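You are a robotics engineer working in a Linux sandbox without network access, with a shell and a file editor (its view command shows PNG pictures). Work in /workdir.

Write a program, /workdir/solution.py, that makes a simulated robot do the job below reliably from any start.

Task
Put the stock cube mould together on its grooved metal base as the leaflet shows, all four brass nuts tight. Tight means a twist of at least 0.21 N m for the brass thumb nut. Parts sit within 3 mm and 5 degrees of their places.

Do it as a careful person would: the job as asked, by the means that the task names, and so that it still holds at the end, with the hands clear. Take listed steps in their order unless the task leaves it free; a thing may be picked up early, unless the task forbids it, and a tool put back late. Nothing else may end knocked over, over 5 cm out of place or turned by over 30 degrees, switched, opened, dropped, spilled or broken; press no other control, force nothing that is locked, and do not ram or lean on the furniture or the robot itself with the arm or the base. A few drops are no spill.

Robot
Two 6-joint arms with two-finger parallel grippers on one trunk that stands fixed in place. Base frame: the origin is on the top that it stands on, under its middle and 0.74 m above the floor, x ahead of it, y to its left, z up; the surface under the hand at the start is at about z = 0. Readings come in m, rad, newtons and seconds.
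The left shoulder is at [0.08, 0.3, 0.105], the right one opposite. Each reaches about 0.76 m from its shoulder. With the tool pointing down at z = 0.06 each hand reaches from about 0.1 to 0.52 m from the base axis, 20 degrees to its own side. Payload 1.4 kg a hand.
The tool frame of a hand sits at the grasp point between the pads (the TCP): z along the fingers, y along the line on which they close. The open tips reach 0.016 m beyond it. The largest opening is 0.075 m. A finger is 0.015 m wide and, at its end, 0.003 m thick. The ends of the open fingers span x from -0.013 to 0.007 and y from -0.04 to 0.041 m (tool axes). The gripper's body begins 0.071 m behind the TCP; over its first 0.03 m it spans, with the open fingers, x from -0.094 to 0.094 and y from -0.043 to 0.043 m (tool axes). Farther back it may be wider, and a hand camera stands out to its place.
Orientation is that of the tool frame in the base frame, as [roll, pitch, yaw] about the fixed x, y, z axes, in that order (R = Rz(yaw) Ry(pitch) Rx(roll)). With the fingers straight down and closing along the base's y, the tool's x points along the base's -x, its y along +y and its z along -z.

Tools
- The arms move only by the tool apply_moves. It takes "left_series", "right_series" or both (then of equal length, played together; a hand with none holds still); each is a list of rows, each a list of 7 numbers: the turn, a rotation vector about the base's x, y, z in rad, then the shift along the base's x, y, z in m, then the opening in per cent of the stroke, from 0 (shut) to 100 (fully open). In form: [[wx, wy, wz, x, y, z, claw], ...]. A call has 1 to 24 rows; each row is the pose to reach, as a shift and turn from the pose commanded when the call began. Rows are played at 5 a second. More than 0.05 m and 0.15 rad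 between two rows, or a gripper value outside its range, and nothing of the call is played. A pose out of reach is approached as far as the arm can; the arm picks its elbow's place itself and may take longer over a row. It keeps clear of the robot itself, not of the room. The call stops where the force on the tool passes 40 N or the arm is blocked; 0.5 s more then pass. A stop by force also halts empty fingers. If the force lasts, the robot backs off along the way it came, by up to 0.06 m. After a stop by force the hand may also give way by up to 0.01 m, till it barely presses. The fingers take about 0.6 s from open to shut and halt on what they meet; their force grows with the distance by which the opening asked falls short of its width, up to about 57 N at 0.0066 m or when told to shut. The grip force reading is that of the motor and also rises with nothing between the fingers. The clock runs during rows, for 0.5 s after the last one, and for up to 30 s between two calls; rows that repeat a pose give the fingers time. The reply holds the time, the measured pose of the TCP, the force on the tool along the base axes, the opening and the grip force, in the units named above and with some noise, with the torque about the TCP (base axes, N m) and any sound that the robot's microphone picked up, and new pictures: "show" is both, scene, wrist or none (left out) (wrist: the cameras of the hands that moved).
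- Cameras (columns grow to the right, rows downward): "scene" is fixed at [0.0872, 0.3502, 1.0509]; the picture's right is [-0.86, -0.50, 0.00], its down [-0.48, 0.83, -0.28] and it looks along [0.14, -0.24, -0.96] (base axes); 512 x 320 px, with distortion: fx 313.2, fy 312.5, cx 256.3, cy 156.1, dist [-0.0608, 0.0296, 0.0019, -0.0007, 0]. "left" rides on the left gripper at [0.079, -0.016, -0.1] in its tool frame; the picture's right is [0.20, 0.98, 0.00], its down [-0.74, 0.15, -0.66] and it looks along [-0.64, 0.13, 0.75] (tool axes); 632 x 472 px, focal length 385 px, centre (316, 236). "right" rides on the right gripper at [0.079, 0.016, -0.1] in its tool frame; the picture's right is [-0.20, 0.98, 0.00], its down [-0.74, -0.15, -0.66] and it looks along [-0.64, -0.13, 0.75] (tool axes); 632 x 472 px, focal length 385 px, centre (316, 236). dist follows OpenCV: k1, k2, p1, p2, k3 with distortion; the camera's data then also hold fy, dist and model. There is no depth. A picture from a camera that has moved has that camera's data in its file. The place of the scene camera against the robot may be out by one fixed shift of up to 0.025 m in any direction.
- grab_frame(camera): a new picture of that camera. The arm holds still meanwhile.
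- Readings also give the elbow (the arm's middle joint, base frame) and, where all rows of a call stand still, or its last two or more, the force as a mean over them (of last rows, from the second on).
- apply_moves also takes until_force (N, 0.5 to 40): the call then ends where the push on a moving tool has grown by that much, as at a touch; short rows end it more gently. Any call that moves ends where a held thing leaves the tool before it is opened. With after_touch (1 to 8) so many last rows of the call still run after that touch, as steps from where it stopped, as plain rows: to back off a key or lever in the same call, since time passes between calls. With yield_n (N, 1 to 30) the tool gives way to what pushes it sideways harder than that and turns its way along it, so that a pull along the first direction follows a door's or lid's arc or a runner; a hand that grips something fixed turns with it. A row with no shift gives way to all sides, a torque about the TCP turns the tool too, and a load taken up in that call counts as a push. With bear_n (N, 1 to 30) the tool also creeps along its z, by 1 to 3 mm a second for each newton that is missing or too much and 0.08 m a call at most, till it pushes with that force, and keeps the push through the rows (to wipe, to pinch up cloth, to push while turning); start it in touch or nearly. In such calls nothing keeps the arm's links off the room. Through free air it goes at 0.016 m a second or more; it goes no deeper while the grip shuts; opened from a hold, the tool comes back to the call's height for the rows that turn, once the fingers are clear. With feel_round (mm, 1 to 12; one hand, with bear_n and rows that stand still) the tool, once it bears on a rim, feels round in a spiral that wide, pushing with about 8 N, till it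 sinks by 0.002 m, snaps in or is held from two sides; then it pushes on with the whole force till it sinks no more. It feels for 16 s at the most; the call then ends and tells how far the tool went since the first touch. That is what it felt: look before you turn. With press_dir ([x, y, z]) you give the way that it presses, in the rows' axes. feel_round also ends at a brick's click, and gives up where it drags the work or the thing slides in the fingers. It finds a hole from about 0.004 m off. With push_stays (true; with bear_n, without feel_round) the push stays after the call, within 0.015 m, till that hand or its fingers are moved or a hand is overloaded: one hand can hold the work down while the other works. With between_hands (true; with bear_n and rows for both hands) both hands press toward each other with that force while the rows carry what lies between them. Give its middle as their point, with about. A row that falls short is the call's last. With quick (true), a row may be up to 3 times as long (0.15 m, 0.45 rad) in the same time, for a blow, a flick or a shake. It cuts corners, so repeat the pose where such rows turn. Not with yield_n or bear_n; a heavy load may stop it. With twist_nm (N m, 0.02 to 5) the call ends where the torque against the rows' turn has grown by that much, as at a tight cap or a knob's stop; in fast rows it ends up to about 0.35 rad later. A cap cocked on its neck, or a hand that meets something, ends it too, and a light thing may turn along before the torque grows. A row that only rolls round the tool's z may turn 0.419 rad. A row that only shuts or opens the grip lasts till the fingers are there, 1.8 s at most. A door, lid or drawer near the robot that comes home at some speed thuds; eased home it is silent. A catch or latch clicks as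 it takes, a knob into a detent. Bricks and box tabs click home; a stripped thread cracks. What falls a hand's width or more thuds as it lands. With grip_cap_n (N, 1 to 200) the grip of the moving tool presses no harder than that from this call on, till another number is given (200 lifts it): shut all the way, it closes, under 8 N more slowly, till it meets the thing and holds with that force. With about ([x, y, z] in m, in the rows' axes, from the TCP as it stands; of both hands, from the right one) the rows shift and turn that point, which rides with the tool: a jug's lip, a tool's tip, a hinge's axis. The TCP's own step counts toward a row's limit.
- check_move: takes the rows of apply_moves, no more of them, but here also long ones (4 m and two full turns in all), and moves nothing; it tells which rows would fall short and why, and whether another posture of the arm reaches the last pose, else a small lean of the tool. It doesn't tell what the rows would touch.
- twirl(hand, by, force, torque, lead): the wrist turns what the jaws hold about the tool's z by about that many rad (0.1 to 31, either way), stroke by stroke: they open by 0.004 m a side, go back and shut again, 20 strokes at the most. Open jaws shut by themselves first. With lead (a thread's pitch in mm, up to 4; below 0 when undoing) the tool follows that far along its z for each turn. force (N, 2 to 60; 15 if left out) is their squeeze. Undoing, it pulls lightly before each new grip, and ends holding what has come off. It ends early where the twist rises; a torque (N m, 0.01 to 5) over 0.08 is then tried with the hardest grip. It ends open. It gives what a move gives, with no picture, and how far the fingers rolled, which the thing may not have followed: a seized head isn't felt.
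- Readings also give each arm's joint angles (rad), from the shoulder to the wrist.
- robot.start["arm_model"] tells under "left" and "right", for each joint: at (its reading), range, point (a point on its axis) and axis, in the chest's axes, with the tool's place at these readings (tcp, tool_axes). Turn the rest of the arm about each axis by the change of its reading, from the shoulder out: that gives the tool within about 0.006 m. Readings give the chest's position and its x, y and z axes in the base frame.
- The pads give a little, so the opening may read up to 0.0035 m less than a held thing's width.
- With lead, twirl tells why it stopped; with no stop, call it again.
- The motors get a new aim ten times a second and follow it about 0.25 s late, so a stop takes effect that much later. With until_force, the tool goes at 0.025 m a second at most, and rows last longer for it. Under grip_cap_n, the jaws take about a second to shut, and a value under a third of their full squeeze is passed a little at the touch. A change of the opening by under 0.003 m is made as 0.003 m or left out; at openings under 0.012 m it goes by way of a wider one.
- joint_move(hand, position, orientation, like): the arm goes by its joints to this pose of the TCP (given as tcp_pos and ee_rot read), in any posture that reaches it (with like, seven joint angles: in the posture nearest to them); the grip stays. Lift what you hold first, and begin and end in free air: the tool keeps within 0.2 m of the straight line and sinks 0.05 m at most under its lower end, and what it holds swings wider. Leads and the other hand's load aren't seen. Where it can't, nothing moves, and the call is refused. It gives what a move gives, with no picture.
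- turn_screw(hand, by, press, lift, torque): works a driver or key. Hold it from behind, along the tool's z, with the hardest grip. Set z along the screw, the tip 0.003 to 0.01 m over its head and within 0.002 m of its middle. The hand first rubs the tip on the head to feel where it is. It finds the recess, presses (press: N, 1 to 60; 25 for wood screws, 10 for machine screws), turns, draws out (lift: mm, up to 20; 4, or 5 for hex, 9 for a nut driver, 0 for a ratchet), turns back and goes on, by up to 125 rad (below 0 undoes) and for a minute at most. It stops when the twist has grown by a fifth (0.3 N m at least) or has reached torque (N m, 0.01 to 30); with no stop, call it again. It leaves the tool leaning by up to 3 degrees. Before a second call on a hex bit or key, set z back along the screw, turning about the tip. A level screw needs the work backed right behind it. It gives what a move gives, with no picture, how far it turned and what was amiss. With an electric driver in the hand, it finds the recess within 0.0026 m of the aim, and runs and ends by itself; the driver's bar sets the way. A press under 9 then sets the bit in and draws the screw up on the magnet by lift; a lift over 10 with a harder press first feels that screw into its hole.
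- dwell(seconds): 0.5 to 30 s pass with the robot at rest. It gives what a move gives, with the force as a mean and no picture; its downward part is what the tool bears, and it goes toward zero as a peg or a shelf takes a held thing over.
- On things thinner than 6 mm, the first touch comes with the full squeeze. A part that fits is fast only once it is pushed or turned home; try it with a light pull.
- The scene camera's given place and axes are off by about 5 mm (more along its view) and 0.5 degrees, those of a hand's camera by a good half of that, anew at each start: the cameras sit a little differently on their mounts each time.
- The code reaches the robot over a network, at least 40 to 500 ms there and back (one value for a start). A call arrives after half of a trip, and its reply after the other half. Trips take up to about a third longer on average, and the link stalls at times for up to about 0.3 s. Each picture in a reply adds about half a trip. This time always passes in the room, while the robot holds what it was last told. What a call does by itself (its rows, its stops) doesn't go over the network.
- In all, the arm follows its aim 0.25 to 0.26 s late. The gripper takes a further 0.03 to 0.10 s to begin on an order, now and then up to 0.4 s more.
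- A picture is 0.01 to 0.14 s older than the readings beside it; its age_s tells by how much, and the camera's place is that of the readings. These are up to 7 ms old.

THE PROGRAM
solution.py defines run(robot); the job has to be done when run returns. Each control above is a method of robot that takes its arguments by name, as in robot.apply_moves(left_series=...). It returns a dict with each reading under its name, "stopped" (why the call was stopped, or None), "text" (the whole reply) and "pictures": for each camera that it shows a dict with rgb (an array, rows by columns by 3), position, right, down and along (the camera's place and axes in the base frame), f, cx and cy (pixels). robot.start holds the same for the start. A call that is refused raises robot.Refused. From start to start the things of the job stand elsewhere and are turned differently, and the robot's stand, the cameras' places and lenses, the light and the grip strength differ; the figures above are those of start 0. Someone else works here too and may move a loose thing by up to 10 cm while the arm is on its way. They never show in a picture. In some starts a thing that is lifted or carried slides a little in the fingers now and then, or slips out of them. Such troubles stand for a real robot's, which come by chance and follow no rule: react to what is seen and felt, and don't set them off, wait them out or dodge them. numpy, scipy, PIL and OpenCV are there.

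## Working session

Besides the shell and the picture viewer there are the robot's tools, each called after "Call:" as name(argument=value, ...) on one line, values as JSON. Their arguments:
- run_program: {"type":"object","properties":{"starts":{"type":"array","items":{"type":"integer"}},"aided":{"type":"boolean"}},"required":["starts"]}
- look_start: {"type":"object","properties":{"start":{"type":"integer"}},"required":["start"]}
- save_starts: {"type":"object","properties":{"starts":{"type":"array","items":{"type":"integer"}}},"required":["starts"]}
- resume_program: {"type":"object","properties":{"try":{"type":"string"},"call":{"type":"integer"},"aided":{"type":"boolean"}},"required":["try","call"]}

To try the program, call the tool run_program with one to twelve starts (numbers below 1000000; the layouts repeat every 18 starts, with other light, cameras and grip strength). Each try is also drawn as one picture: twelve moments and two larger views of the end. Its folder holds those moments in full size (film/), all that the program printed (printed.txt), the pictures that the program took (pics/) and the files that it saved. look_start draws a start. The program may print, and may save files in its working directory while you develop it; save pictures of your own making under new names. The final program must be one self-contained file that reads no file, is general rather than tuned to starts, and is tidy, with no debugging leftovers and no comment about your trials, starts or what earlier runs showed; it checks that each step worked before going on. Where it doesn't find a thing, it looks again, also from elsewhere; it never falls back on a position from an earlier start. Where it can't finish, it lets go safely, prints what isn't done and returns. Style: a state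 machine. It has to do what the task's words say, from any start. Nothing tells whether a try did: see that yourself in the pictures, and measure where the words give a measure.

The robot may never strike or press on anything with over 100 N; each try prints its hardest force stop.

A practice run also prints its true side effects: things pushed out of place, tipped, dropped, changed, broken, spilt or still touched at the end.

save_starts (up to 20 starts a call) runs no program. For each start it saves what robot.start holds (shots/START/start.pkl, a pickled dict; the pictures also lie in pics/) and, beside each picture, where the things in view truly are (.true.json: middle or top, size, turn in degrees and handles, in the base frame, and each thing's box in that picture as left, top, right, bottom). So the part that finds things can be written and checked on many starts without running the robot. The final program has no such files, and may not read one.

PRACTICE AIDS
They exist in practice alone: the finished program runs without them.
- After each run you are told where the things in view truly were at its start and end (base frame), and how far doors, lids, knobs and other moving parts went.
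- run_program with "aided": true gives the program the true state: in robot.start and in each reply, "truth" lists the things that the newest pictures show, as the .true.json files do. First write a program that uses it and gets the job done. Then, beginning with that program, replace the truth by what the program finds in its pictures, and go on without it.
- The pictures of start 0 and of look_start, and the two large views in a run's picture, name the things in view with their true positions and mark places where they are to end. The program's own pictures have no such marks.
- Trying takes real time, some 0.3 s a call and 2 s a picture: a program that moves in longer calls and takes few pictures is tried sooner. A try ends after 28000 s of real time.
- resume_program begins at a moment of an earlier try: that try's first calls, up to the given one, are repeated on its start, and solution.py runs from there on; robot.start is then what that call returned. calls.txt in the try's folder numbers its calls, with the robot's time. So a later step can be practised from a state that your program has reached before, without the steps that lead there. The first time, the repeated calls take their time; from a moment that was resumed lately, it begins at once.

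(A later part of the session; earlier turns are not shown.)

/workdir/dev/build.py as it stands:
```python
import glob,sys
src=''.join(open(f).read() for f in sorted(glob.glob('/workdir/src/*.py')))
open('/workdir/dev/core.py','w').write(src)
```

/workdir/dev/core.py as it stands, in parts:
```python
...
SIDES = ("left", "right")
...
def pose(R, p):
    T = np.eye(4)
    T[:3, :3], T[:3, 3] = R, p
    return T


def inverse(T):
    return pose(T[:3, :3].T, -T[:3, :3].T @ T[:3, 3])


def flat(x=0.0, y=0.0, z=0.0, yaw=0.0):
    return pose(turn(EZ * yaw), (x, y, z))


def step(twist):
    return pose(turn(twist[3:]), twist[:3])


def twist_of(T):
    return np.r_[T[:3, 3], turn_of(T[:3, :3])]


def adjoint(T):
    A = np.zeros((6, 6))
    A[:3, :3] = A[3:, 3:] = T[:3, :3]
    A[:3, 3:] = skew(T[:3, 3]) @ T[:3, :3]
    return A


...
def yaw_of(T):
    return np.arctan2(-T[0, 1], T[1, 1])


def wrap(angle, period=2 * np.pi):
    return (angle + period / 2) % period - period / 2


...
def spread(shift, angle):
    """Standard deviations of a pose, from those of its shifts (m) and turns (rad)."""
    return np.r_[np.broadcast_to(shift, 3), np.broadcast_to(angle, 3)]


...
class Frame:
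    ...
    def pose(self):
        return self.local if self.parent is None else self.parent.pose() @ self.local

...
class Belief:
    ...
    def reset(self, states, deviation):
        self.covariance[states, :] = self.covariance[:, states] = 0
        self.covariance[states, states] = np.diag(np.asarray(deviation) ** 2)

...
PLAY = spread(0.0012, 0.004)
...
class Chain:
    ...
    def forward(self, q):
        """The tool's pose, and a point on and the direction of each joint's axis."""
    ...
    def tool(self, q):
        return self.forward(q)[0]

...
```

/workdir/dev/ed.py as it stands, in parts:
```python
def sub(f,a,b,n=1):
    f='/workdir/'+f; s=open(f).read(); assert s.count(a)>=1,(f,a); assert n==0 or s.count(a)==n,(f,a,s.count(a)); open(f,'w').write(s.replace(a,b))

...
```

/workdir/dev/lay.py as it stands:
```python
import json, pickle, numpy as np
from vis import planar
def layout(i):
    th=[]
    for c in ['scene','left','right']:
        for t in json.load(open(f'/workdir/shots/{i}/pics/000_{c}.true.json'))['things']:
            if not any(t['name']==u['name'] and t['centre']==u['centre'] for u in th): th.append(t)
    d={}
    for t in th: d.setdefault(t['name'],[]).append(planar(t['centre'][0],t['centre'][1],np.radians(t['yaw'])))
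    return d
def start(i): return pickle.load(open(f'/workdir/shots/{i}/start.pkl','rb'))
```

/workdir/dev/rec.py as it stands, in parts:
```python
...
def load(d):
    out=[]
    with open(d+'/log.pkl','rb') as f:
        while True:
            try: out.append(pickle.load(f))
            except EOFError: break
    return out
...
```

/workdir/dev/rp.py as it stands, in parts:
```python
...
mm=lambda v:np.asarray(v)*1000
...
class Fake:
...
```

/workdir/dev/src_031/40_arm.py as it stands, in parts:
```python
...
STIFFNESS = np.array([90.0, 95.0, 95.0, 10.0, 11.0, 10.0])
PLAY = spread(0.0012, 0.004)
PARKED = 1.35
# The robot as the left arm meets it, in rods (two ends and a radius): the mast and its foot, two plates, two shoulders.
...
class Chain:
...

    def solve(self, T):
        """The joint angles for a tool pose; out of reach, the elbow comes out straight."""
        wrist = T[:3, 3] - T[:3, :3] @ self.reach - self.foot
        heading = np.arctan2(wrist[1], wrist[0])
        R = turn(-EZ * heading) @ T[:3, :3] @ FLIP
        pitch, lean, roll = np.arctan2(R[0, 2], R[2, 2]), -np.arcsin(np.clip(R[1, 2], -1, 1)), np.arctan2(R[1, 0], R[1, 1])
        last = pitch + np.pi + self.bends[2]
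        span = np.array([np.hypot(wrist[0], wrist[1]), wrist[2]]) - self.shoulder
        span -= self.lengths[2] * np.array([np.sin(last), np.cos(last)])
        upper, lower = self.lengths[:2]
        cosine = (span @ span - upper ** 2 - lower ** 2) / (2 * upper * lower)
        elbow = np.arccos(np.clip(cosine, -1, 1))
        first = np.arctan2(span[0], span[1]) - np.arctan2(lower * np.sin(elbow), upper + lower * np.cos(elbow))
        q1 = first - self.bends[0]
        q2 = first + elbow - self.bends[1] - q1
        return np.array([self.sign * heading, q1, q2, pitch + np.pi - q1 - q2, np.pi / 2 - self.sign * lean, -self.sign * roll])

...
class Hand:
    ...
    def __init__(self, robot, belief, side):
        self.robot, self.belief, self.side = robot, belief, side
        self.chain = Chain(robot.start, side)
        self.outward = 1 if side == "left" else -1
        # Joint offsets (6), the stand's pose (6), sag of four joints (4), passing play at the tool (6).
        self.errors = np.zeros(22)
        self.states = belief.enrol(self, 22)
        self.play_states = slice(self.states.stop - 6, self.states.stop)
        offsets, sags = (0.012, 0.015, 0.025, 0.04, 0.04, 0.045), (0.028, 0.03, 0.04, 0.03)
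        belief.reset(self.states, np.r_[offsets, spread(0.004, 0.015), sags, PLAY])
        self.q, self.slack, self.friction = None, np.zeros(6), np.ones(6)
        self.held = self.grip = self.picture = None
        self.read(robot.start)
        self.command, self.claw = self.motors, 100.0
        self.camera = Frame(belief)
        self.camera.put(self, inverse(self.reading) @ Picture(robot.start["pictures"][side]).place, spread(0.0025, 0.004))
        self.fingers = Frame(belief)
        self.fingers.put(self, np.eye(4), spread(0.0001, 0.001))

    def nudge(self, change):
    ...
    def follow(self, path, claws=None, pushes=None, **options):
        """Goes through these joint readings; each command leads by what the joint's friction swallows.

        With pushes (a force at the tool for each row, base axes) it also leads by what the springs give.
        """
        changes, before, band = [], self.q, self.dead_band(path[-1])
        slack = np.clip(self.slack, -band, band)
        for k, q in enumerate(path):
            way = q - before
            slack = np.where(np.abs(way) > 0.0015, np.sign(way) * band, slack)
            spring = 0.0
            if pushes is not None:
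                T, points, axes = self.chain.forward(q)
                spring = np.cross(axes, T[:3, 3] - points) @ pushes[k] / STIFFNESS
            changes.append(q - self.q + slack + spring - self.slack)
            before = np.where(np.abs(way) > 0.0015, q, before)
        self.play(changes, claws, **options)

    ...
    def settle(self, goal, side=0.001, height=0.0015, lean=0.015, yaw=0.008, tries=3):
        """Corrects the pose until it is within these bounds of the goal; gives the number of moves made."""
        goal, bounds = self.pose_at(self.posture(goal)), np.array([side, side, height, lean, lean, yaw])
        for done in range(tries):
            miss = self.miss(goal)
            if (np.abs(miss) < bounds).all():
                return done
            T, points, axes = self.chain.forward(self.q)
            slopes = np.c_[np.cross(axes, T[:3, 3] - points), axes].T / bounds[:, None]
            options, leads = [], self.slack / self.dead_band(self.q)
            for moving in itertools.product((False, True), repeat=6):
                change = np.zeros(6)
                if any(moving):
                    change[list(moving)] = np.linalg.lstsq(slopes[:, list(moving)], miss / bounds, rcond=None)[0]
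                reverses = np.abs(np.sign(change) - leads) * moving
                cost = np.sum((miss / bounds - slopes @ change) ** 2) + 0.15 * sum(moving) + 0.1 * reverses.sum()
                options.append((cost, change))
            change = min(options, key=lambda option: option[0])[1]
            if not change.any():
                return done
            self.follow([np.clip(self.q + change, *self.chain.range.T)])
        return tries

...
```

```bash
cd /workdir && cat > dev/w7.py <<'E'
"""nonlinear arm fits against the true base pose"""
import sys,glob; sys.path.insert(0,'/workdir/dev')
from rp import *
from scipy.optimize import least_squares
import os
if not os.path.exists('/workdir/dev/sets.pkl'):
    S=[]
    for f in sorted(glob.glob('/workdir/dev/arm_*.pkl')):
        run=f.split('arm_')[1][:-4]; out,chains=pickle.load(open(f,'rb')); r=Fake('/workdir/runs/'+run,0)
        for side,ch in zip(SIDES,chains):
            keep=[]
            for d in out:
                if d['side']==side and np.linalg.norm(d['F'])<7 and sum(np.abs(d['q']-y['q']).max()<.1 for y in keep)<2:
                    rep=r.L[d['k']][3]; tb=[u for u in rep['truth'] if u['name']=='mould base'][0]; B=flat(*tb['centre'][:2],0,np.radians(tb['yaw']))
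                    if abs(wrap(yaw_of(B)-yaw_of(d['base'])))>2: B=B@flat(yaw=np.pi)
                    keep.append(dict(d,B=B))
            if len(keep)>10: S.append((run[-3:]+side[0],ch,keep))
    pickle.dump(S,open('/workdir/dev/sets.pkl','wb'))
S=pickle.load(open('/workdir/dev/sets.pkl','rb'))
def lev(ch,q):
    T,P,A=ch.forward(q); w=(P[4]+T[:3,3])/2
    return np.cross(w-P[1:5],A[1:5])[:,2]-(.3,.2,0,0)
def st(ch,e):
    f=pose(np.eye(3),ch.foot); return f@step(e)@inverse(f)
def mA(ch,d,e): return st(ch,e[6:12])@ch.tool(d['q']+e[:6]+np.r_[0,e[12:16]*d['lev'],0])
def mB(ch,d,e):
    q=d['q']+np.r_[0,e[12:16]*d['lev'],0]+e[16:22]
    return st(ch,e[6:12])@pose(ch.tool(q+e[:6])[:3,:3],ch.tool(q)[:3,3])
MODELS=dict(now=(mA,np.r_[.012,.015,.025,.04,.04,.045,spread(.004,.015),.028,.03,.04,.03]),
 wide=(mA,np.r_[[.1]*6,spread(.04,.05),.1,.1,.3,.3]),
 rotonly=(mB,np.r_[[.06]*6,spread(.004,.015),.028,.03,.04,.03,[.01]*6]))
def fit(ch,D,m,sig,play=PLAY*.6):
    for d in D:
        d['lev']=lev(ch,d['q']); tool=adjoint(inverse(d['cam'])); d['W']=np.linalg.cholesky(np.linalg.inv(d['C']+(tool*play)@(tool*play).T)).T
    sg=np.r_[sig,spread(.0015,.004),.0004,.0004,.006]; n=len(sig)
    def res(x,raw=False):
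        e=x*sg; cam=D[-1]['cam']@step(e[n:n+6]); B=D[-1]['B']@flat(e[-3],e[-2],0,e[-1])
        R=[twist_of(inverse(m(ch,d,e)@cam)@B@d['rel']) for d in D]
        if raw: return np.array([adjoint(cam)@r for r in R])
        return np.r_[np.concatenate([d['W']@r for d,r in zip(D,R)]),x]
    s=least_squares(res,np.zeros(len(sg)),max_nfev=8,loss='soft_l1',f_scale=3)
    return s.x*sg,res(s.x,True),2*s.cost+np.linalg.slogdet(s.jac.T@s.jac)[1]
if __name__=='__main__':
  for name,ch,D in S:
    if len(sys.argv)>1 and name not in sys.argv: continue
    print(name,len(D),'base range',mm(np.ptp([d['B'][:2,3] for d in D],axis=0)))
    for k,(m,sig) in MODELS.items():
        e,r,c=fit(ch,D,m,sig); print('   %-8s%5.0f'%(k,c),mm(r.std(0)),np.round(mm(e[:len(sig)])).astype(int),flush=True)
E
OMP_NUM_THREADS=1 python3 dev/w7.py
```

```text
220l 27 base range [0. 0.]
   now       135 [0.5 0.4 0.4 2.8 1.9 1.3] [  0  -1   0 -10  20  35  -4  -1  -3   0  -7  -1  40   9  12  17]
   wide      167 [0.4 0.5 0.4 2.5 2.2 1.4] [ -4   1   4  -7  21  34  -5  -5  -5 -10 -13   1  58 -17  39 157]
   rotonly   148 [0.6 0.5 0.4 2.9 2.3 1.4] [-9 -3 -3 -3 16 27 -2  0 -1  3 -2 -1 11  1  9  6  1  1 -1 -2  6  3]
220r 36 base range [0. 0.]
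   now       196 [0.7 0.5 0.6 2.5 3.4 2.2] [ -1   7   0  32 -24  -5   8  -3  -2  -6 -12  -1  29   8  35  59]
   wide      223 [0.7 0.5 0.5 2.4 3.1 2.2] [  3  10   1  31 -24  -5  10  -5  -1  -4 -14   1  27   4  58 121]
   rotonly   300 [1.  0.8 1.  3.1 3.8 2.1] [  3   5   5   5 -15  -3   3  -3   1  -6  -4   0  11  14  10   2   0   2   7   9  -5   0]
222r 61 base range [1. 1.]
   now       201 [0.5 0.5 0.4 1.9 2.4 1.5] [ -1   8  -2 -39 -32   8  -8  -4  -1  -2 -13  -1  28  -1  33  17]
   wide      235 [0.5 0.5 0.4 1.9 2.4 1.5] [ -1   9  -1 -40 -32   8  -8  -4   0  -1 -14   0  30  -8  50  80]
   rotonly   229 [0.5 0.5 0.4 1.9 2.4 1.5] [ -3   0   0   0   1   6  -8  -4  -1  -1 -12  -1  27 -10  38  21  -1   7  -2 -37 -33   0]
223r 58 base range [0. 1.]
   now       222 [0.6 0.4 0.4 1.7 2.7 2.2] [  5  12   5   8  40 -35   4   5  -2   2 -24   7  38   3  48  21]
   wide      288 [0.6 0.4 0.4 2.4 3.2 2.1] [  8   9   4   6  41 -34   2   5  -1   1 -17   2  25   5  47  19]
   rotonly   246 [0.6 0.4 0.4 1.8 2.7 2.2] [  0   0   0   0  -1 -31   4   5  -2   1 -23   8  40   3  46  22   4  11   5   8  40  -4]
226l 28 base range [0. 0.]
   now       148 [0.5 0.5 0.5 2.2 2.4 1.6] [ -4   2 -14   9 -41 108   0   8  -3   9  -7   6  18   9  23   8]
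   wide      178 [0.5 0.5 0.4 2.1 2.5 1.6] [ -5   2 -16  11 -41 109   2   9  -3   9  -8   1  18   4  45  47]
   rotonly   168 [0.5 0.5 0.5 2.1 2.3 1.7] [ -3   0   0   0 -17 101   0   7  -2   8  -9   4  29  17  19   6  -2   0 -11   6 -25  10]
226r 35 base range [0. 0.]
   now       595 [1.8 2.5 0.8 2.4 3.7 3.1] [   1    1   76 -184   -8  -54  -24    0   17   -4   -5    1   44  -58  -24   34]
   wide      701 [1.7 3.7 0.9 2.5 3.6 3.2] [  -3   11   17 -136   -8  -54  -28   -1   10   -3   -5   -1   28   -2   16   76]
   rotonly  1060 [2.4 4.7 1.7 2.6 3.6 3.2] [ 21 -18 -18 -18  10 -38 -15   4  -2  -7  -2  -2   7 -30   2  17  -1   2 -18 -41 -19  -5]
232l 27 base range [0. 0.]
   now       159 [0.6 0.5 0.6 2.5 2.7 2.1] [ -2  -5  -1  48   4 -20   9   0  -5  11  -3   3  29   1   1  25]
   wide      219 [0.9 0.5 0.9 2.7 3.3 2.4] [  1  10  11  25   6 -20   9   2   3   7  -3   0   8   3  13   9]
   rotonly   184 [0.8 0.6 0.7 2.4 2.8 2.1] [  0   3   3   3  -2 -19   7   2   0  10  -5   4  27  21  -1  11  -2   0   8  23   4  -1]
232r 37 base range [0. 0.]
   now       162 [0.6 0.4 0.5 3.7 2.4 2. ] [ -4   9   7 -15 -26  76  -1  -3  -1   0 -16  -6  24  -7  34  12]
   wide      195 [0.6 0.4 0.6 3.6 2.2 2. ] [ -7  13  10 -16 -27  77   0  -4   0   1 -20  -2  27 -51 105  95]
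   rotonly   176 [0.6 0.4 0.5 3.4 2.3 1.9] [  6   2   2   2  -4  77  -1  -3  -3  -1 -17  -7  32   5  22  11  -3   5   5 -16 -22   7]
233l 42 base range [0. 0.]
   now       174 [0.5 0.4 0.4 2.5 2.9 1.7] [ -4  -1 -10  11 -26  55   0   3  -4   8  -8   6  24   4  22  37]
   wide      237 [0.6 0.4 0.4 2.9 2.7 1.6] [ -6   3  -9   8 -26  54   0   4  -2   8  -8   2  19   4  40  65]
   rotonly   188 [0.5 0.4 0.4 2.5 2.9 1.7] [ -1  -1  -1  -1  -9  51   0   2  -3   9  -8   6  22   2  24  36  -3   1  -7   9 -18   5]
233r 15 base range [0. 0.]
   now        97 [0.5 0.3 0.3 1.4 2.5 1.7] [ -5   5   2 -30 -54 -15  -7  -4  -2   0  -8  -8  14   3  10   7]
   wide      129 [0.5 0.3 0.3 1.4 2.4 1.7] [-12  13   0 -31 -55 -14  -7  -3  -1   3 -15  -3  15  -1  42 116]
   rotonly   131 [0.7 0.8 0.7 1.7 2.9 1.8] [  5  -5  -5  -5 -42  -6  -6   1  -3  -6  -8  -6  -1  -6  -6   7  -3   1  -1 -11 -16  -2]
314l 50 base range [0. 0.]
   now       256 [0.6 0.5 0.6 3.9 3.4 2.6] [ -3   9   5  41 -43 -84  11   4  -1   5 -15   5  25  -1  -1   5]
   wide      267 [0.6 0.5 0.6 3.4 2.9 2.6] [  0  16   2  46 -43 -84  14   5  -3  -2 -22   0  37  -2   7  70]
   rotonly   394 [0.9 0.8 1.1 4.  3.6 2.6] [ 29   6   6   6 -29 -47   6   4   1   4 -12   1  32   9   2   3  -1   5  12  16 -12  -6]
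316l 31 base range [0. 0.]
   now       153 [0.7 0.4 0.5 2.5 2.5 1.2] [ -3   2  -6   1 -37 109   0   8  -1   5  -6   5  26  13  33  11]
   wide      183 [0.7 0.4 0.5 2.4 2.5 1.3] [ -3   3  -5   1 -37 110   2   9  -1   3  -8   1  29  -4  70  67]
   rotonly   175 [0.7 0.4 0.6 2.5 2.4 1.2] [ -3  -1  -1  -1 -12 100   0   7   0   5  -6   4  32   9  32   9  -2   2  -4   2 -26  10]
316r 40 base range [0. 0.]
   now       673 [1.6 3.  0.9 3.4 4.6 3.3] [   2    4   29 -138   -8  -55  -23   -2    7   -3   -6    3   28  -15  -17   13]
   wide      690 [1.6 3.1 1.  3.3 4.7 3.4] [  -3   11   21 -137   -8  -56  -26    0   10   -3   -6   -1   15   -4  -10   52]
   rotonly   759 [1.5 3.4 1.2 3.7 4.1 3.1] [   5   -1   -1   -1   34  -50  -23   -4    3    1    1   -1   19  -34   -2   19    0    8    1 -112  -34   -7]
```

```bash
cd /workdir && cat > dev/w8.py <<'E'
import sys; sys.path.insert(0,'/workdir/dev')
from w7 import *
for name,ch,D in S:
    if name in('316r',):
        e,r,c=fit(ch,D,*MODELS['wide'])
        for d,x in zip(D,r):
            T=mA(ch,d,e); print(d['k'],d['state'][:3],np.round(d['q']*100).astype(int),np.round(mm(T[:3,3])).astype(int),'res world',mm(T[:3,:3]@x[:3]),mm(T[:3,:3]@x[3:]),d['F'])
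E
OMP_NUM_THREADS=1 python3 dev/w8.py
```

```text
97 fit [ 40  49 148 101 125 -83] [ 422 -114   59] res world [-1.2  0.7  0.6] [-4.8  2.2  0.9] [ 0.7 -0.8 -1.3]
102 fit [ 41  50 149 102 130 -84] [ 420 -121   49] res world [-0.2  0.6  0.7] [-4.5  0.2  1.7] [-1.6 -2.   1.9]
120 ins [ 41  50 138 113 128 -85] [ 422 -115   78] res world [-0.9  0.9  0.6] [-4.2  5.1  7.1] [ 0.9 -0.4 -1.4]
139 fit [ 41  33 174  82 115 -79] [ 391 -106   57] res world [-0.4  1.7  0.7] [ 3.1 -2.   3.2] [0.5 0.5 0.8]
154 ins [ 42  34 161  97 119 -82] [ 395 -104   83] res world [-1.6  0.8  0.6] [1.  0.3 0.9] [ 0.4  0.  -0.6]
499 ins [ 54 -21 194 127 159   6] [ 236 -181  143] res world [ 0.3 -1.  -2.4] [10.6  5.5  2.9] [1.3 1.3 0.8]
541 ins [ 38  36 144 133 165  65] [ 363 -156  112] res world [-1.7  0.5  0.5] [ 0.9 -7.4  0.2] [ 0.  -0.9 -1. ]
558 fit [ 66  62 108 134 184  91] [395 -36 104] res world [-2.1 -0.5  0.9] [ 2.8 -8.2  0.4] [-0.6  1.5 -0.6]
562 fit [ 66  61 112 133 181  91] [389 -35 100] res world [-0.9 -0.4  0.9] [ 3.4 -7.9 -0.7] [1.8 1.9 0.1]
599 fit [ 67  58 119 122 180  93] [392 -20  94] res world [-1.2  1.3  0.2] [ 2.1 -5.6 -2.1] [2.7 3.4 0.8]
620 fit [ 66  57 125 119 183  91] [392 -35  83] res world [-0.7  0.2  0.6] [-1.7 -2.7  1. ] [2.7 1.3 0.4]
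684 fit [ 67  53 129 115 185  92] [390 -33  87] res world [ 0.3 -1.4  0.5] [-4.7 -9.3 -3.5] [2.  0.5 0.4]
755 fit [ 70  48 135 111 190  94] [385 -32  94] res world [-0.   0.6  0. ] [-3.7 -1.4  1.2] [2.3 1.  1.6]
792 fit [ 70  47 142 103 192  94] [389 -33  83] res world [ 0.8 -1.1  0.5] [-0.5 -6.3 -4.1] [ 1.6 -0.6 -0.1]
901 fit [  72    9  183  131  158 -161] [ 291 -135  102] res world [-0.9 -0.1 -0.1] [0.8 3.  2.3] [-0.5  0.2 -0.2]
905 fit [  73   10  182  133  159 -159] [ 289 -133  104] res world [-0.7 -0.2  0.1] [-1.7  9.   3.7] [ 0.1 -0.1 -1.3]
916 ins [  72    7  173  142  158 -160] [ 290 -133  132] res world [-0.  -0.5 -0.3] [-4.6 11.2  0.7] [-0.4 -0.8 -0.6]
931 fit [ 78  47 131 126 157   5] [318 -17 105] res world [-2.6 -0.4  0.8] [ 1.7 -4.5 -0.6] [-0.2  0.1  1. ]
935 fit [ 78  45 135 123 157   4] [317 -20 102] res world [-2.3 -0.8  0.3] [ 6.  -5.2  2.4] [ 1.1  1.4 -0.8]
949 ins [ 78  46 121 137 157   5] [315 -21 132] res world [-2.4 -1.6  0.9] [2.3 0.2 1.1] [-1.2 -2.  -1.7]
962 fit [ 33  44 139 107 175  51] [ 444 -170   99] res world [0.1 1.  0.4] [ 3.8  4.2 -1.2] [ 0.4  0.5 -0.1]
965 fit [ 33  42 141 107 175  51] [ 442 -170  103] res world [0.2 0.8 0.4] [ 1.9  5.3 -1.8] [ 2.9  2.  -0.8]
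1071 ins [ 56  60 108 108 182  50] [467 -54 123] res world [-0.6 -0.9  0.6] [ 6.5  2.  -0.6] [-2.5 -1.6 -1. ]
1073 scr [ 30  60 104 139 158   6] [ 445 -175  122] res world [ 3.1 -1.3 -0.6] [ 1.6  4.9 -4.5] [2.4 1.2 1.1]
1076 scr [  32   61  113  144  139 -122] [ 445 -176   96] res world [ 2.1  0.1 -0.8] [-1.2  4.4 -0.2] [-3.  -0.3 -1. ]
1080 scr [  33   61  113  144  139 -122] [ 444 -173   96] res world [ 2.1 -0.1 -0.6] [-2.   4.7 -0.7] [-1.6 -1.   0. ]
1173 scr [ 64  26 156 143 156 -39] [ 285 -132  120] res world [-0.9  1.3  0.1] [ 0.4 -0.   2.9] [2.  2.1 1.2]
1176 scr [  71    4  190  129  159 -191] [ 291 -136   97] res world [-2.   0.9 -0.4] [ 1.2 -3.4  5.6] [1.6 1.6 1.1]
1179 scr [  71    5  191  128  159 -191] [ 290 -137   94] res world [-1.1  0.3 -0.7] [ 1.4 -1.3  3.1] [0.5 1.6 0. ]
1264 scr [ 51  58 118 100 156   5] [462 -57 110] res world [-0.9  0.9  0.4] [3.9 5.2 1.6] [2.6 2.4 0.6]
1267 scr [  43   83   80  141  111 -109] [469 -59  88] res world [10.1 -3.2 -3.5] [ 1.9  7.2 -7.6] [-4.3 -1.2 -1.2]
1271 scr [  43   81   80  142  111 -109] [468 -60  98] res world [ 9.9 -0.9 -3.4] [-0.2  5.3 -4.7] [-0.2  0.5  1.5]
1564 scr [ 32  61 108 137 156   4] [ 438 -166  110] res world [ 2.4  0.2 -0.2] [ 3.7  4.6 -0.8] [3.4 0.7 1.3]
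1579 scr [  32   63  112  146  138 -132] [ 446 -175   89] res world [ 2.5  0.1 -0.3] [-1.8 -0.3 -1.2] [-3.1 -1.1 -0.8]
1581 scr [  32   63  113  145  138 -132] [ 445 -173   88] res world [ 2.4  0.1 -0.4] [-0.8  0.6 -0.8] [-0.4  0.8 -0.1]
1601 scr [ 64  25 159 139 158 -38] [ 288 -135  114] res world [-0.7  0.8  0.2] [1.8 1.2 0.9] [ 0.3 -0.5  1. ]
1630 scr [ 51  69  92 122 158   5] [467 -62 120] res world [ 4.7 -1.  -1. ] [-0.1  7.4 -3.9] [1.9 0.3 0.5]
1633 scr [ 46  86  76 142 121 -96] [469 -57  85] res world [10.3 -2.2 -2.4] [-5.3  5.  -8.2] [-1.6  0.6  0.4]
1637 scr [ 47  81  83 139 125 -96] [464 -60  89] res world [ 8.6 -2.2 -2. ] [-11.4   3.7  -0.4] [3.3 1.  0.1]
1739 scr [ 51  69  96 119 158   5] [467 -61 110] res world [ 3.7 -1.1 -0.8] [0.6 3.  0.3] [2.9 2.2 0.6]
```

```bash
cd /workdir && cat > dev/w9.py <<'E'
import sys; sys.path.insert(0,'/workdir/dev')
from w7 import *
Q0=np.array([0.009,0.45,1.27,1.44,1.56,0.01])
def corr(k=1.0,mean=(0,0,0,0),q0=Q0):
    def m(ch,d,e):
        if not hasattr(ch,'J0') or ch.key is not q0:
            T,P,A=ch.forward(q0); ch.J0=np.cross(A,T[:3,3]-P).T; ch.key=q0
        e=e.copy(); e[6:9]-=k*ch.J0@e[:6]; e[12:16]+=mean
        return mA(ch,d,e)
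    return m
sag=(.028,.03,.04,.03)
M=dict(now=MODELS['now'],
 corr=(corr(),MODELS['now'][1]),
 corr2=(corr(),np.r_[.008,.01,.012,.05,.04,.06,spread(.003,.012),sag]),
 corr3=(corr(0.85),np.r_[.008,.01,.012,.05,.04,.06,spread(.003,.012),sag]),
 corr4=(corr(0.85,(.025,.005,.03,.02)),np.r_[.008,.01,.012,.05,.04,.06,spread(.003,.012),.015,.02,.03,.03]),
)
for name,ch,D in S[int(sys.argv[1])::2]:
    F={k:fit(ch,D,*v) for k,v in M.items()}
    print(name,*['%s %.0f'%(k,f[2]) for k,f in F.items()],np.round(mm(F['corr2'][0][:16])).astype(int),flush=True)
print(ch.J0*1000)
E
(OMP_NUM_THREADS=1 python3 dev/w9.py 0 & OMP_NUM_THREADS=1 python3 dev/w9.py 1; wait)
```

```text
220l now 135 corr 134 corr2 131 corr3 131 corr4 128 [ 1 -2 -2 -9 20 35 -2  1 -2  1 -5  1 39 12 12 15]
220r now 196 corr 191 corr2 188 corr3 188 corr4 183 [  1   4   0  33 -24  -5   1   0  -2  -7 -11   1  31   7  36  58]
222r now 201 corr 197 corr2 194 corr3 193 corr4 189 [ -2   5  -2 -40 -32   8   1   1  -3  -3 -10   0  28   1  34  15]
223r now 222 corr 222 corr2 221 corr3 220 corr4 215 [  3   9   5   8  40 -35   0  -1  -5   1 -21   4  40   2  51  20]
226l now 148 corr 144 corr2 177 corr3 180 corr4 163 [ -3   1  -1  -1 -32 106   1  -1   0   3   0   2   9   0   2   1]
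226r now 595 corr 616 corr2 572 corr3 569 corr4 602 [  -1    3   63 -178   -8  -53    2    0   -4   -6   -1   -3   31  -31  -20   29]
232l now 159 corr 152 corr2 149 corr3 149 corr4 146 [  2  -7  -3  53   3 -19  -1   1  -2  10  -5   2  34  -1   1  27]
232r now 162 corr 165 corr2 160 corr3 159 corr4 156 [ -5   3   5 -14 -26  76   2   1  -4  -3 -11  -3  24  -4  33  11]
233l now 174 corr 172 corr2 169 corr3 169 corr4 165 [ -4  -3 -10  12 -26  55   0  -1  -1   9  -7   2  26   2  21  34]
233r now 97 corr 94 corr2 92 corr3 91 corr4 90 [ -5   2  -2 -32 -54 -13   1   1  -2  -5  -3  -6   6   9  17  -1]
316l now 153 corr 150 corr2 179 corr3 189 corr4 169 [ -3   1   0  -4 -32 105   1  -1   0   4   1   3  10   3   4   1]
[[  -5.2   21.3 -216.5 -239.4    1.5    0. ]
 [-337.6   -0.2    1.9    2.2  166.2  -44. ]
 [   0.  -317.6 -202.8   48.4   -2.2    0.5]]
314l now 256 corr 266 corr2 236 corr3 234 corr4 232 [  1   5   2  48 -43 -83   2   1  -3   4 -16   3  42  -5  -4   9]
316r now 673 corr 634 corr2 629 corr3 628 corr4 633 [   0    6   34 -152   -7  -56    1   -1   -2   -7    2   -5   11   -8  -16    9]
[[  -5.3   21.2 -216.6 -239.5    1.5    0.1]
 [ 337.6    0.2   -1.9   -2.2 -166.3   44. ]
 [   0.  -317.6 -202.8   48.4   -2.2    0.5]]
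```

```bash
cd /workdir && cat > dev/w10.py <<'E'
import sys; sys.path.insert(0,'/workdir/dev')
import w7
from w7 import *
_ls=least_squares
w7.least_squares=lambda f,x,**k:_ls(f,_ls(f,x,max_nfev=4,method='lm').x if False else _ls(f,x+1e-3,max_nfev=14,x_scale=1.0).x,max_nfev=3,loss='soft_l1',f_scale=3)
Q0=np.array([0.009,0.45,1.27,1.44,1.56,0.01])
def jac(ch,q):
    T,P,A=ch.forward(q); return np.c_[np.cross(A,T[:3,3]-P),A].T
def dls(lam,w=1.0):
    def m(ch,d,e):
        if not hasattr(ch,'J0'): ch.J0=jac(ch,Q0)[:3]
        if (lam,w) not in d:
            J=jac(ch,d['q'])*np.r_[1,1,1,w,w,w][:,None]; d[lam,w]=(J.T@np.linalg.inv(J@J.T+lam**2*np.eye(6)))[:,:3]
        e=e.copy(); e[:6]-=d[lam,w]@(ch.J0@e[:6])
        return mA(ch,d,e)
    return m
def corr(ch,d,e):
    e=e.copy(); e[6:9]-=jac(ch,Q0)[:3]@e[:6]; return mA(ch,d,e)
sag=(.028,.03,.04,.03); sg=np.r_[.008,.01,.012,.05,.04,.06,spread(.003,.012),sag]
M={'corr':(corr,sg),**{f'dls{l}':(dls(l),sg) for l in(0.001,.03,.05)}}
for name,ch,D in S:
  if name in sys.argv:
    for k,v in M.items():
        e,r,c=fit(ch,D,*v); print(name,'%-9s%5.0f'%(k,c),mm(r.std(0)),np.round(mm(e[:16])).astype(int),flush=True)
E
(OMP_NUM_THREADS=1 python3 dev/w10.py 316r 220r 314l & OMP_NUM_THREADS=1 python3 dev/w10.py 226r 232l 222r; wait)
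```

```text
220r corr       188 [0.7 0.5 0.6 2.6 3.4 2.2] [  1   4   0  33 -24  -5   1   0  -2  -7 -11   1  31   7  36  58]
220r dls0.001   188 [0.7 0.5 0.5 2.6 3.4 2.2] [  1   3   2  32 -24  -5   2   0  -2  -7 -11   1  30   8  35  58]
222r corr       194 [0.5 0.5 0.4 2.  2.5 1.5] [ -2   5  -2 -40 -32   8   1   1  -3  -3 -10   0  28   1  34  15]
220r dls0.03    191 [0.7 0.5 0.6 2.7 3.5 2.2] [  2   3   7  27 -25  -5   2   0  -2  -9 -11   0  27  15  25  60]
220r dls0.05    199 [0.7 0.6 0.6 2.8 3.6 2.3] [  3   2   9  23 -26  -4   3   0  -1 -10 -10  -1  22  25  15  60]
222r dls0.001   193 [0.5 0.5 0.4 1.9 2.6 1.5] [ -2   6   1 -42 -32   8   1   1  -3  -2 -11   1  27   1  31  17]
222r dls0.03    198 [0.5 0.5 0.4 2.  2.5 1.5] [ -2   7  -5 -36 -32   8   1   1  -4  -2 -11   0  33  -6  44  12]
314l corr       234 [0.6 0.5 0.6 3.5 3.  2.6] [  1  10   3  47 -43 -84   2   1  -4   1 -19   3  43 -11  -5  24]
222r dls0.05    216 [0.6 0.6 0.4 2.1 2.3 1.5] [ -7   9  -9 -31 -32   8   0   0  -5  -1 -14   4  42 -22  64  13]
314l dls0.001   234 [0.6 0.5 0.6 3.5 3.  2.6] [  0  10   5  46 -42 -83   2   1  -4   1 -20   2  40 -11  -6  24]
314l dls0.03    236 [0.7 0.5 0.6 3.6 3.1 2.6] [  2  10   8  44 -42 -83   3   0  -4   2 -19   3  36  -8  -9  22]
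226r corr       568 [1.9 2.5 0.9 2.7 3.7 3.2] [  -1    2   74 -187   -8  -54    2    0   -5   -6   -1   -3   34  -43  -19   33]
226r dls0.001   600 [1.9 2.8 0.8 2.5 3.9 3. ] [ -21   11   80 -189   -5  -55    2   -3   -8   -2  -15    9   47  -61    9   34]
314l dls0.05    242 [0.7 0.5 0.6 3.7 3.2 2.6] [  6   9   8  42 -43 -81   4   0  -3   3 -18   5  32  -3 -10  21]
226r dls0.03    559 [1.9 2.5 0.9 2.6 3.7 3. ] [  -9   12   62 -177   -4  -55    2   -2   -7   -3  -10    2   46  -50    0   26]
226r dls0.05    518 [2.  2.  1.  2.7 3.7 2.9] [   0   12   44 -162   -3  -55    0   -1   -6   -3   -7   -5   53  -45   -2   17]
316r corr       611 [1.7 2.5 0.9 3.5 4.6 3.4] [  -2    6   59 -173   -7  -58    2    0   -4   -5   -2   -4   21  -34  -25   29]
232l corr       149 [0.6 0.5 0.6 2.3 2.7 2.1] [  2  -7  -3  53   3 -19  -1   1  -2  10  -5   2  34  -1   1  27]
316r dls0.001   631 [1.7 2.7 0.9 3.1 4.4 3.2] [ -25   15   63 -173   -4  -59    2   -4   -6   -1  -14   10   32  -47   -1   31]
232l dls0.001   150 [0.6 0.5 0.6 2.4 2.7 2.1] [  3  -7  -1  51   3 -19   0   1  -2  10  -5   3  33   2   2  25]
316r dls0.03    591 [1.7 2.5 1.  3.2 4.3 3.2] [ -12   15   48 -163   -3  -59    2   -2   -6   -2  -10    2   31  -39   -7   25]
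232l dls0.03    151 [0.6 0.5 0.6 2.3 2.7 2.1] [  6  -9   2  49   3 -18   0   0  -1  12  -5   4  31   8   2  22]
232l dls0.05    154 [0.6 0.5 0.6 2.3 2.8 2. ] [  8 -10   2  49   1 -17   1   0  -1  13  -6   6  29  14   5  17]
316r dls0.05    555 [1.8 2.  1.1 3.5 4.  3.1] [  -4   15   34 -151   -2  -61    0   -1   -6   -1   -8   -4   39  -37   -3   18]
```

```bash
cd /workdir && cat dev/ed.py dev/dv.py | head -40; cat dev/sv.py | head -40; ls runs | tr '\n' ' '
```

```text
def sub(f,a,b,n=1):
    f='/workdir/'+f; s=open(f).read(); assert s.count(a)>=1,(f,a); assert n==0 or s.count(a)==n,(f,a,s.count(a)); open(f,'w').write(s.replace(a,b))

def cut(f,a,b,new):
    f='/workdir/'+f; s=open(f).read(); i=s.index(a); j=s.index(b,i) if b else len(s); open(f,'w').write(s[:i]+new+s[j:])
"""development drawing"""
from core import *
def overlay(belief,picture,camera,parts,gain=1.5,scale=2):
    im=np.clip(picture.rgb[:,:,::-1].astype('f')*gain,0,255).astype(np.uint8)
    im[picture.free==0]=(im[picture.free==0]*0.7+np.array([40,0,0])).astype('uint8')
    im=cv2.resize(im,None,fx=scale,fy=scale,interpolation=cv2.INTER_CUBIC)
    if parts:
        f=Fit(belief,picture,camera,parts,np.zeros(STATES)); P,_=f.placed(np.array(f.seen))
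        for p in picture.pixels(P):
            if picture.lookup(picture.free,p[None])[0]: cv2.circle(im,tuple((((p+.5)*scale-.5)*16).astype(int)),int(9*scale),(0,0,255),-1,cv2.LINE_AA,4)
    return im
def sheet(ims,cols,out,scale=1.0):
    ims=[cv2.resize(i,None,fx=scale,fy=scale,interpolation=cv2.INTER_AREA) for i in ims]
    h=max(i.shape[0] for i in ims); w=max(i.shape[1] for i in ims)
    ims=[cv2.copyMakeBorder(i,0,h-i.shape[0],0,w-i.shape[1],0) for i in ims]
    while len(ims)%cols: ims.append(ims[0]*0)
    cv2.imwrite(out,np.vstack([np.hstack(ims[r:r+cols]) for r in range(0,len(ims),cols)]))
def from_truth(belief,things,dev=(0.001,0.01)):
    names={'mould base':'base','mould lid':'lid','clamp bar':'bar','brass thumb nut':'nut'}; d={}
    for t in things: d.setdefault(t['name'],[]).append(flat(t['centre'][0],t['centre'][1],0,np.radians(t['yaw'])))
    out={}
    for n,k in names.items():
        for T in d.get(n,[]):
            p=belief.part(k); p.put(None,T,lying(*dev)); out.setdefault(k,[]).append(p)
    for n in ('long','cross'):
        Ts=d[n+' slat']; T=Ts[0].copy(); T[:3,3]=np.mean([t[:3,3] for t in Ts],0)
        r=belief.part(n+' rack'); r.put(None,T,lying(*dev)); out[r.kind]=[r]
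        for y in r.shape.slots:
            p=belief.part(n+' slat'); p.put(r,flat(0,y,RACK_FLOOR),spread((.0005,.0003,.0001),(.015,.001,.002))); out.setdefault(p.kind,[]).append(p)
    return out
def plot(x,y,title='',w=420,h=300,line=False):
    x,y=np.asarray(x,float),np.asarray(y,float); im=np.full((h,w,3),255,np.uint8)
    X=lambda v:(40+(v-x.min())/(np.ptp(x)+1e-9)*(w-50)); Y=lambda v:(h-20-(v-y.min())/(np.ptp(y)+1e-9)*(h-45))
    cv2.line(im,(int(X(0)),0),(int(X(0)),h),(200,200,200)); cv2.line(im,(0,int(Y(0))),(w,int(Y(0))),(200,200,200))
    P=np.c_[X(x),Y(y)].astype(np.int32)
from rp import *
import sys,time
from lay import layout
names={'base':'mould base','lid':'mould lid','bar':'clamp bar','nut':'brass thumb nut','long slat':'long slat','cross slat':'cross slat'}
def survey(run):
    F=Fake('/workdir/runs/'+run,0); j=Job(F); b=j.bench; views=[]; tr={}
    for h in b.hands: h.calibrate(F.start['pictures'][h.side])
    b.glance(F.start['pictures']['scene'])
    for n in range(0,34):
        if n not in F.L or len(views)==14: break
        e=F.L[n]
        for t in e[3].get('truth') or []: tr.setdefault(t['name'],set()).add(tuple(t['centre'][:2]))
        if n==0: continue
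        h=b.hands['right_series' in e[2]]; F.n=n-1
        if e[2].get('show'): views.append(b.view(h))
        else: h.read(e[3])
    b.discover(views); return j,tr
if __name__=='__main__':
  for run in sys.argv[1:]:
    t=time.time(); j,tr=survey(run); b=j.bench
    e={k:[round(1000*min(np.linalg.norm(p.pose()[:2,3]-c) for c in tr[v])) for p in b.belief.known(k)] for k,v in names.items()}
    print(run,f'{time.time()-t:.0f}s',e,b.missing(),[(k,[mm(T[:2,3]).tolist() for m,T in sorted(b.hints[k],key=lambda h:-h[0]) if not b.taken(T)][:2]) for k in b.missing()])
    for o in [j,j.bench,*j.bench.hands]: o.robot=None
    for h in b.hands: h.reply=None
    pickle.dump(j,open(f'/tmp/sv_{run}.pkl','wb'))
002_start1 003_start0 004_start0 005_start1 006_start0 007_start0 008_start0 009_start0 010_start0 011_start0 012_start0 013_start0 013_start1 013_start2 013_start3 013_start4 013_start5 013_start6 013_start7 013_start8 014_start0 014_start7 015_start0 016_start0 017_start0 017_start1 017_start2 017_start3 018_start9 019_start0 019_start1 019_start2 019_start3 019_start4 019_start5 020_start10 020_start11 020_start12 020_start2 020_start4 020_start5 020_start6 020_start7 020_start8 020_start9 022_start13 022_start16 022_start22 022_start26 023_start8 024_start8 025_start108 025_start109 025_start110 025_start111 025_start112 025_start113 025_start114 025_start115 025_start119 025_start121 025_start122 025_start123 026_start180 026_start181 026_start183 026_start184 026_start185 026_start186 026_start187 026_start188 026_start190 026_start194 026_start195 026_start197 027_start186 027_start187 027_start190 027_start195 027_start197 027_start213 028_start195 028_start220 028_start222 028_start223 028_start224 028_start226 028_start232 028_start233 029_start306 029_start307 029_start310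 029_start311 029_start312 029_start313 029_start314 029_start316 029_start319 029_start321 029_start322 029_start323 030_start319 030_start8 031_start306 031_start309 031_start314 031_start315 031_start316 031_start319 
```

```bash
cd /workdir && R="031_start316 031_start314 031_start306 031_start309 031_start315 031_start319 028_start220 028_start222 028_start223 028_start226 028_start232 028_start233"; cd dev; (OMP_NUM_THREADS=1 python3 sv.py $(echo $R | cut -d' ' -f1-6) > /tmp/o1 & OMP_NUM_THREADS=1 python3 sv.py $(echo $R | cut -d' ' -f7-12) > /tmp/o2; wait); cd ..; python3 - <<'E'
import sys; sys.path.insert(0,'dev')
from ed import *
f='src/40_arm.py'
sub(f,'''    def solve(self, T):
        """The joint angles for a tool pose; out''','''    def slopes(self, q):
        """The shift and turn of the tool (base axes) that each joint makes."""
        T, points, axes = self.forward(q)
        return np.c_[np.cross(axes, T[:3, 3] - points), axes].T

    def solve(self, T):
        """The joint angles for a tool pose; out''')
sub(f,'''        offsets, sags = (0.012, 0.015, 0.025, 0.04, 0.04, 0.045), (0.028, 0.03, 0.04, 0.03)
        belief.reset(self.states, np.r_[offsets, spread(0.004, 0.015), sags, PLAY])
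''','')
sub(f,'''        self.command, self.claw = self.motors, 100.0
''','''        self.command, self.claw = self.motors, 100.0
        # The offsets come to some degrees, yet the tool's point is read to some millimetres: the stand makes up for them.
        deviations = np.diag(np.r_[OFFSETS, spread(0.003, 0.015), SAGS, PLAY])
        deviations[6:9] -= self.chain.slopes(self.q)[:3] @ deviations[:6]
        belief.covariance[self.states, self.states] = deviations @ deviations.T
''')
sub(f,'''PLAY = spread(0.0012, 0.004)
''','''# How far the readings may be off: by offsets of the joints, by the sag of four of them, and by play at the tool.
OFFSETS, SAGS, PLAY = (0.01, 0.012, 0.02, 0.05, 0.04, 0.06), (0.028, 0.03, 0.04, 0.03), spread(0.0012, 0.004)
''')
sub(f,'''            spring = 0.0
            if pushes is not None:
                T, points, axes = self.chain.forward(q)
                spring = np.cross(axes, T[:3, 3] - points) @ pushes[k] / STIFFNESS
''','''            spring = 0.0 if pushes is None else pushes[k] @ self.chain.slopes(q)[:3] / STIFFNESS
''')
sub(f,'''            T, points, axes = self.chain.forward(self.q)
            slopes = np.c_[np.cross(axes, T[:3, 3] - points), axes].T / bounds[:, None]
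''','''            slopes = self.chain.slopes(self.q) / bounds[:, None]
''')
E
python3 dev/build.py; cd dev;  (OMP_NUM_THREADS=1 python3 sv.py $(echo $R | cut -d' ' -f1-6) > /tmp/n1 & OMP_NUM_THREADS=1 python3 sv.py $(echo $R | cut -d' ' -f7-12) > /tmp/n2; wait); paste -d'\n' <(cat /tmp/o1 /tmp/o2) <(cat /tmp/n1 /tmp/n2) | sed "s/'//g" | cut -c1-210
```

```text
028_start220 20s {base: [2], lid: [4], bar: [4, 4], nut: [2, 3, 178, 6], long slat: [2, 1, 0, 0], cross slat: []} [cross rack] [(cross rack, [[450.00000000000006, 162.00000000000003], [434.00000000000006, 194.0
028_start220 19s {base: [1], lid: [2], bar: [0, 1], nut: [0, 1, 1, 184], long slat: [0, 1, 1, 1], cross slat: []} [cross rack] [(cross rack, [[450.00000000000006, 162.00000000000003], [434.00000000000006, 194.0
028_start222 18s {base: [7], lid: [8], bar: [6, 7], nut: [6, 219, 5, 111], long slat: [5, 5, 5, 5], cross slat: [8, 8, 8, 8, 9, 8]} [] []
028_start222 17s {base: [9], lid: [10], bar: [8, 9], nut: [115, 8, 218, 7], long slat: [6, 6, 6, 6], cross slat: [7, 7, 6, 6, 6, 5]} [] []
028_start223 16s {base: [10], lid: [11], bar: [8, 4], nut: [6, 107, 6, 103], long slat: [10, 10, 10, 10], cross slat: []} [cross rack] [(cross rack, [[442.00000000000006, 113.99999999999999], [498.0, 105.999999
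028_start223 17s {base: [3], lid: [3], bar: [4, 4], nut: [4, 112, 5, 97], long slat: [3, 3, 3, 4], cross slat: []} [cross rack] [(cross rack, [[442.00000000000006, 113.99999999999999], [498.0, 105.9999999999999
028_start226 22s {base: [], lid: [], bar: [25, 25], nut: [30, 129, 28, 23], long slat: [15, 13, 13, 12], cross slat: [17, 17, 16, 16, 15, 20]} [base, lid] [(base, [[370.0, -150.00000000000003], [330.0, -134.0]]
028_start226 21s {base: [], lid: [26], bar: [2, 7], nut: [124, 2, 3, 6], long slat: [3, 3, 3, 3], cross slat: [6, 7, 7, 6, 7, 7]} [base] [(base, [[370.0, -150.00000000000003], [330.0, -134.0]])]
028_start232 18s {base: [9], lid: [9], bar: [6, 6], nut: [4, 5, 113, 127], long slat: [9, 8, 8, 8], cross slat: [13, 13, 12, 11, 11, 10]} [] []
028_start232 19s {base: [4], lid: [2], bar: [2, 4], nut: [3, 3, 106, 124], long slat: [3, 3, 3, 3], cross slat: [1, 1, 1, 2, 1, 2]} [] []
028_start233 19s {base: [5], lid: [7], bar: [7, 5], nut: [5, 66, 6, 5], long slat: [4, 4, 4, 4], cross slat: [5, 5, 5, 4, 4, 4]} [] []
028_start233 18s {base: [1], lid: [0], bar: [1, 1], nut: [63, 1, 1, 1], long slat: [0, 1, 0, 1], cross slat: [1, 1, 1, 1, 1, 1]} [] []Traceback (most recent call last):
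  File "/workdir/dev/sv.py", line 20, in <module>
    t=time.time(); j,tr=survey(run); b=j.bench
                        ~~~~~~^^^^^
  File "/workdir/dev/sv.py", line 16, in survey
    else: h.read(e[3])
          ~~~~~~^^^^^^
  File "/workdir/dev/core.py", line 1024, in read
    reading = pose(Rotation.from_euler("xyz", reply[side + "_ee_rot"]).as_matrix(), reply[side + "_tcp_pos"])
                                              ~~~~~^^^^^^^^^^^^^^^^^^
KeyError: 'left_ee_rot'
Traceback (most recent call last):
  File "/workdir/dev/sv.py", line 20, in <module>
    t=time.time(); j,tr=survey(run); b=j.bench
                        ~~~~~~^^^^^
  File "/workdir/dev/sv.py", line 16, in survey
    else: h.read(e[3])
          ~~~~~~^^^^^^
  File "/workdir/dev/core.py", line 1032, in read
    reading = pose(Rotation.from_euler("xyz", reply[side + "_ee_rot"]).as_matrix(), reply[side + "_tcp_pos"])
                                              ~~~~~^^^^^^^^^^^^^^^^^^
KeyError: 'left_ee_rot'
```

```bash
cd /workdir && diff dev/src_031/40_arm.py src/40_arm.py; python3 - <<'E'
import sys; sys.path.insert(0,'dev')
from ed import *
sub('dev/sv.py',"        if n==0: continue\n","        if n==0 or e[1]!='apply_moves': continue\n")
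sub('dev/sv.py',"range(0,34)","range(0,60)")
E
cd dev; (OMP_NUM_THREADS=1 python3 sv.py 031_start316 031_start314 031_start306 > /tmp/n1 & OMP_NUM_THREADS=1 python3 sv.py 031_start309 031_start315 031_start319 > /tmp/n2; wait); cat /tmp/n1 /tmp/n2 | sed "s/'//g" | cut -c1-210
```

```text
14c14,15
< PLAY = spread(0.0012, 0.004)
---
> # How far the readings may be off: by offsets of the joints, by the sag of four of them, and by play at the tool.
> OFFSETS, SAGS, PLAY = (0.01, 0.012, 0.02, 0.05, 0.04, 0.06), (0.028, 0.03, 0.04, 0.03), spread(0.0012, 0.004)
58a60,64
>     def slopes(self, q):
>         """The shift and turn of the tool (base axes) that each joint makes."""
>         T, points, axes = self.forward(q)
>         return np.c_[np.cross(axes, T[:3, 3] - points), axes].T
> 
92,93d97
<         offsets, sags = (0.012, 0.015, 0.025, 0.04, 0.04, 0.045), (0.028, 0.03, 0.04, 0.03)
<         belief.reset(self.states, np.r_[offsets, spread(0.004, 0.015), sags, PLAY])
97a102,105
>         # The offsets come to some degrees, yet the tool's point is read to some millimetres: the stand makes up for them.
>         deviations = np.diag(np.r_[OFFSETS, spread(0.003, 0.015), SAGS, PLAY])
>         deviations[6:9] -= self.chain.slopes(self.q)[:3] @ deviations[:6]
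>         belief.covariance[self.states, self.states] = deviations @ deviations.T
245,248c253
<             spring = 0.0
<             if pushes is not None:
<                 T, points, axes = self.chain.forward(q)
<                 spring = np.cross(axes, T[:3, 3] - points) @ pushes[k] / STIFFNESS
---
>             spring = 0.0 if pushes is None else pushes[k] @ self.chain.slopes(q)[:3] / STIFFNESS
344,345c349
<             T, points, axes = self.chain.forward(self.q)
<             slopes = np.c_[np.cross(axes, T[:3, 3] - points), axes].T / bounds[:, None]
---
>             slopes = self.chain.slopes(self.q) / bounds[:, None]
031_start316 19s {base: [], lid: [], bar: [6, 4], nut: [68, 120, 4, 4], long slat: [3, 4, 4, 3], cross slat: [4, 3, 3, 3, 2, 3]} [base, lid] [(base, [[378.0, -93.99999999999997], [378.0, -150.00000000000003]]),
031_start314 20s {base: [2], lid: [3], bar: [2, 2], nut: [2, 2, 2], long slat: [1, 2, 2, 1], cross slat: []} [cross rack, nut] [(cross rack, [[410.00000000000006, 330.00000000000006], [410.00000000000006, 330.0
031_start306 22s {base: [], lid: [10], bar: [1, 2], nut: [3, 246, 180, 2], long slat: [1, 1, 2, 2], cross slat: [1, 1, 1, 1, 2, 2]} [base] [(base, [[378.0, 97.99999999999997], [370.0, 154.00000000000003]])]
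031_start309 20s {base: [2], lid: [1], bar: [2, 1], nut: [82, 2, 86, 2], long slat: [2, 2, 2, 2], cross slat: [2, 1, 2, 2, 2, 2]} [] []
031_start315 19s {base: [1], lid: [1], bar: [1, 1], nut: [2, 90, 153, 3], long slat: [1, 0, 1, 1], cross slat: [2, 2, 2, 2, 2, 2]} [] []
031_start319 21s {base: [1], lid: [2], bar: [2, 2], nut: [109, 2, 84], long slat: [1, 1, 1, 1], cross slat: [1, 2, 1, 2, 1, 2]} [nut] [(nut, [[32.0, -176.00000000000006], [476.0, -28.000000000000025]])]
```

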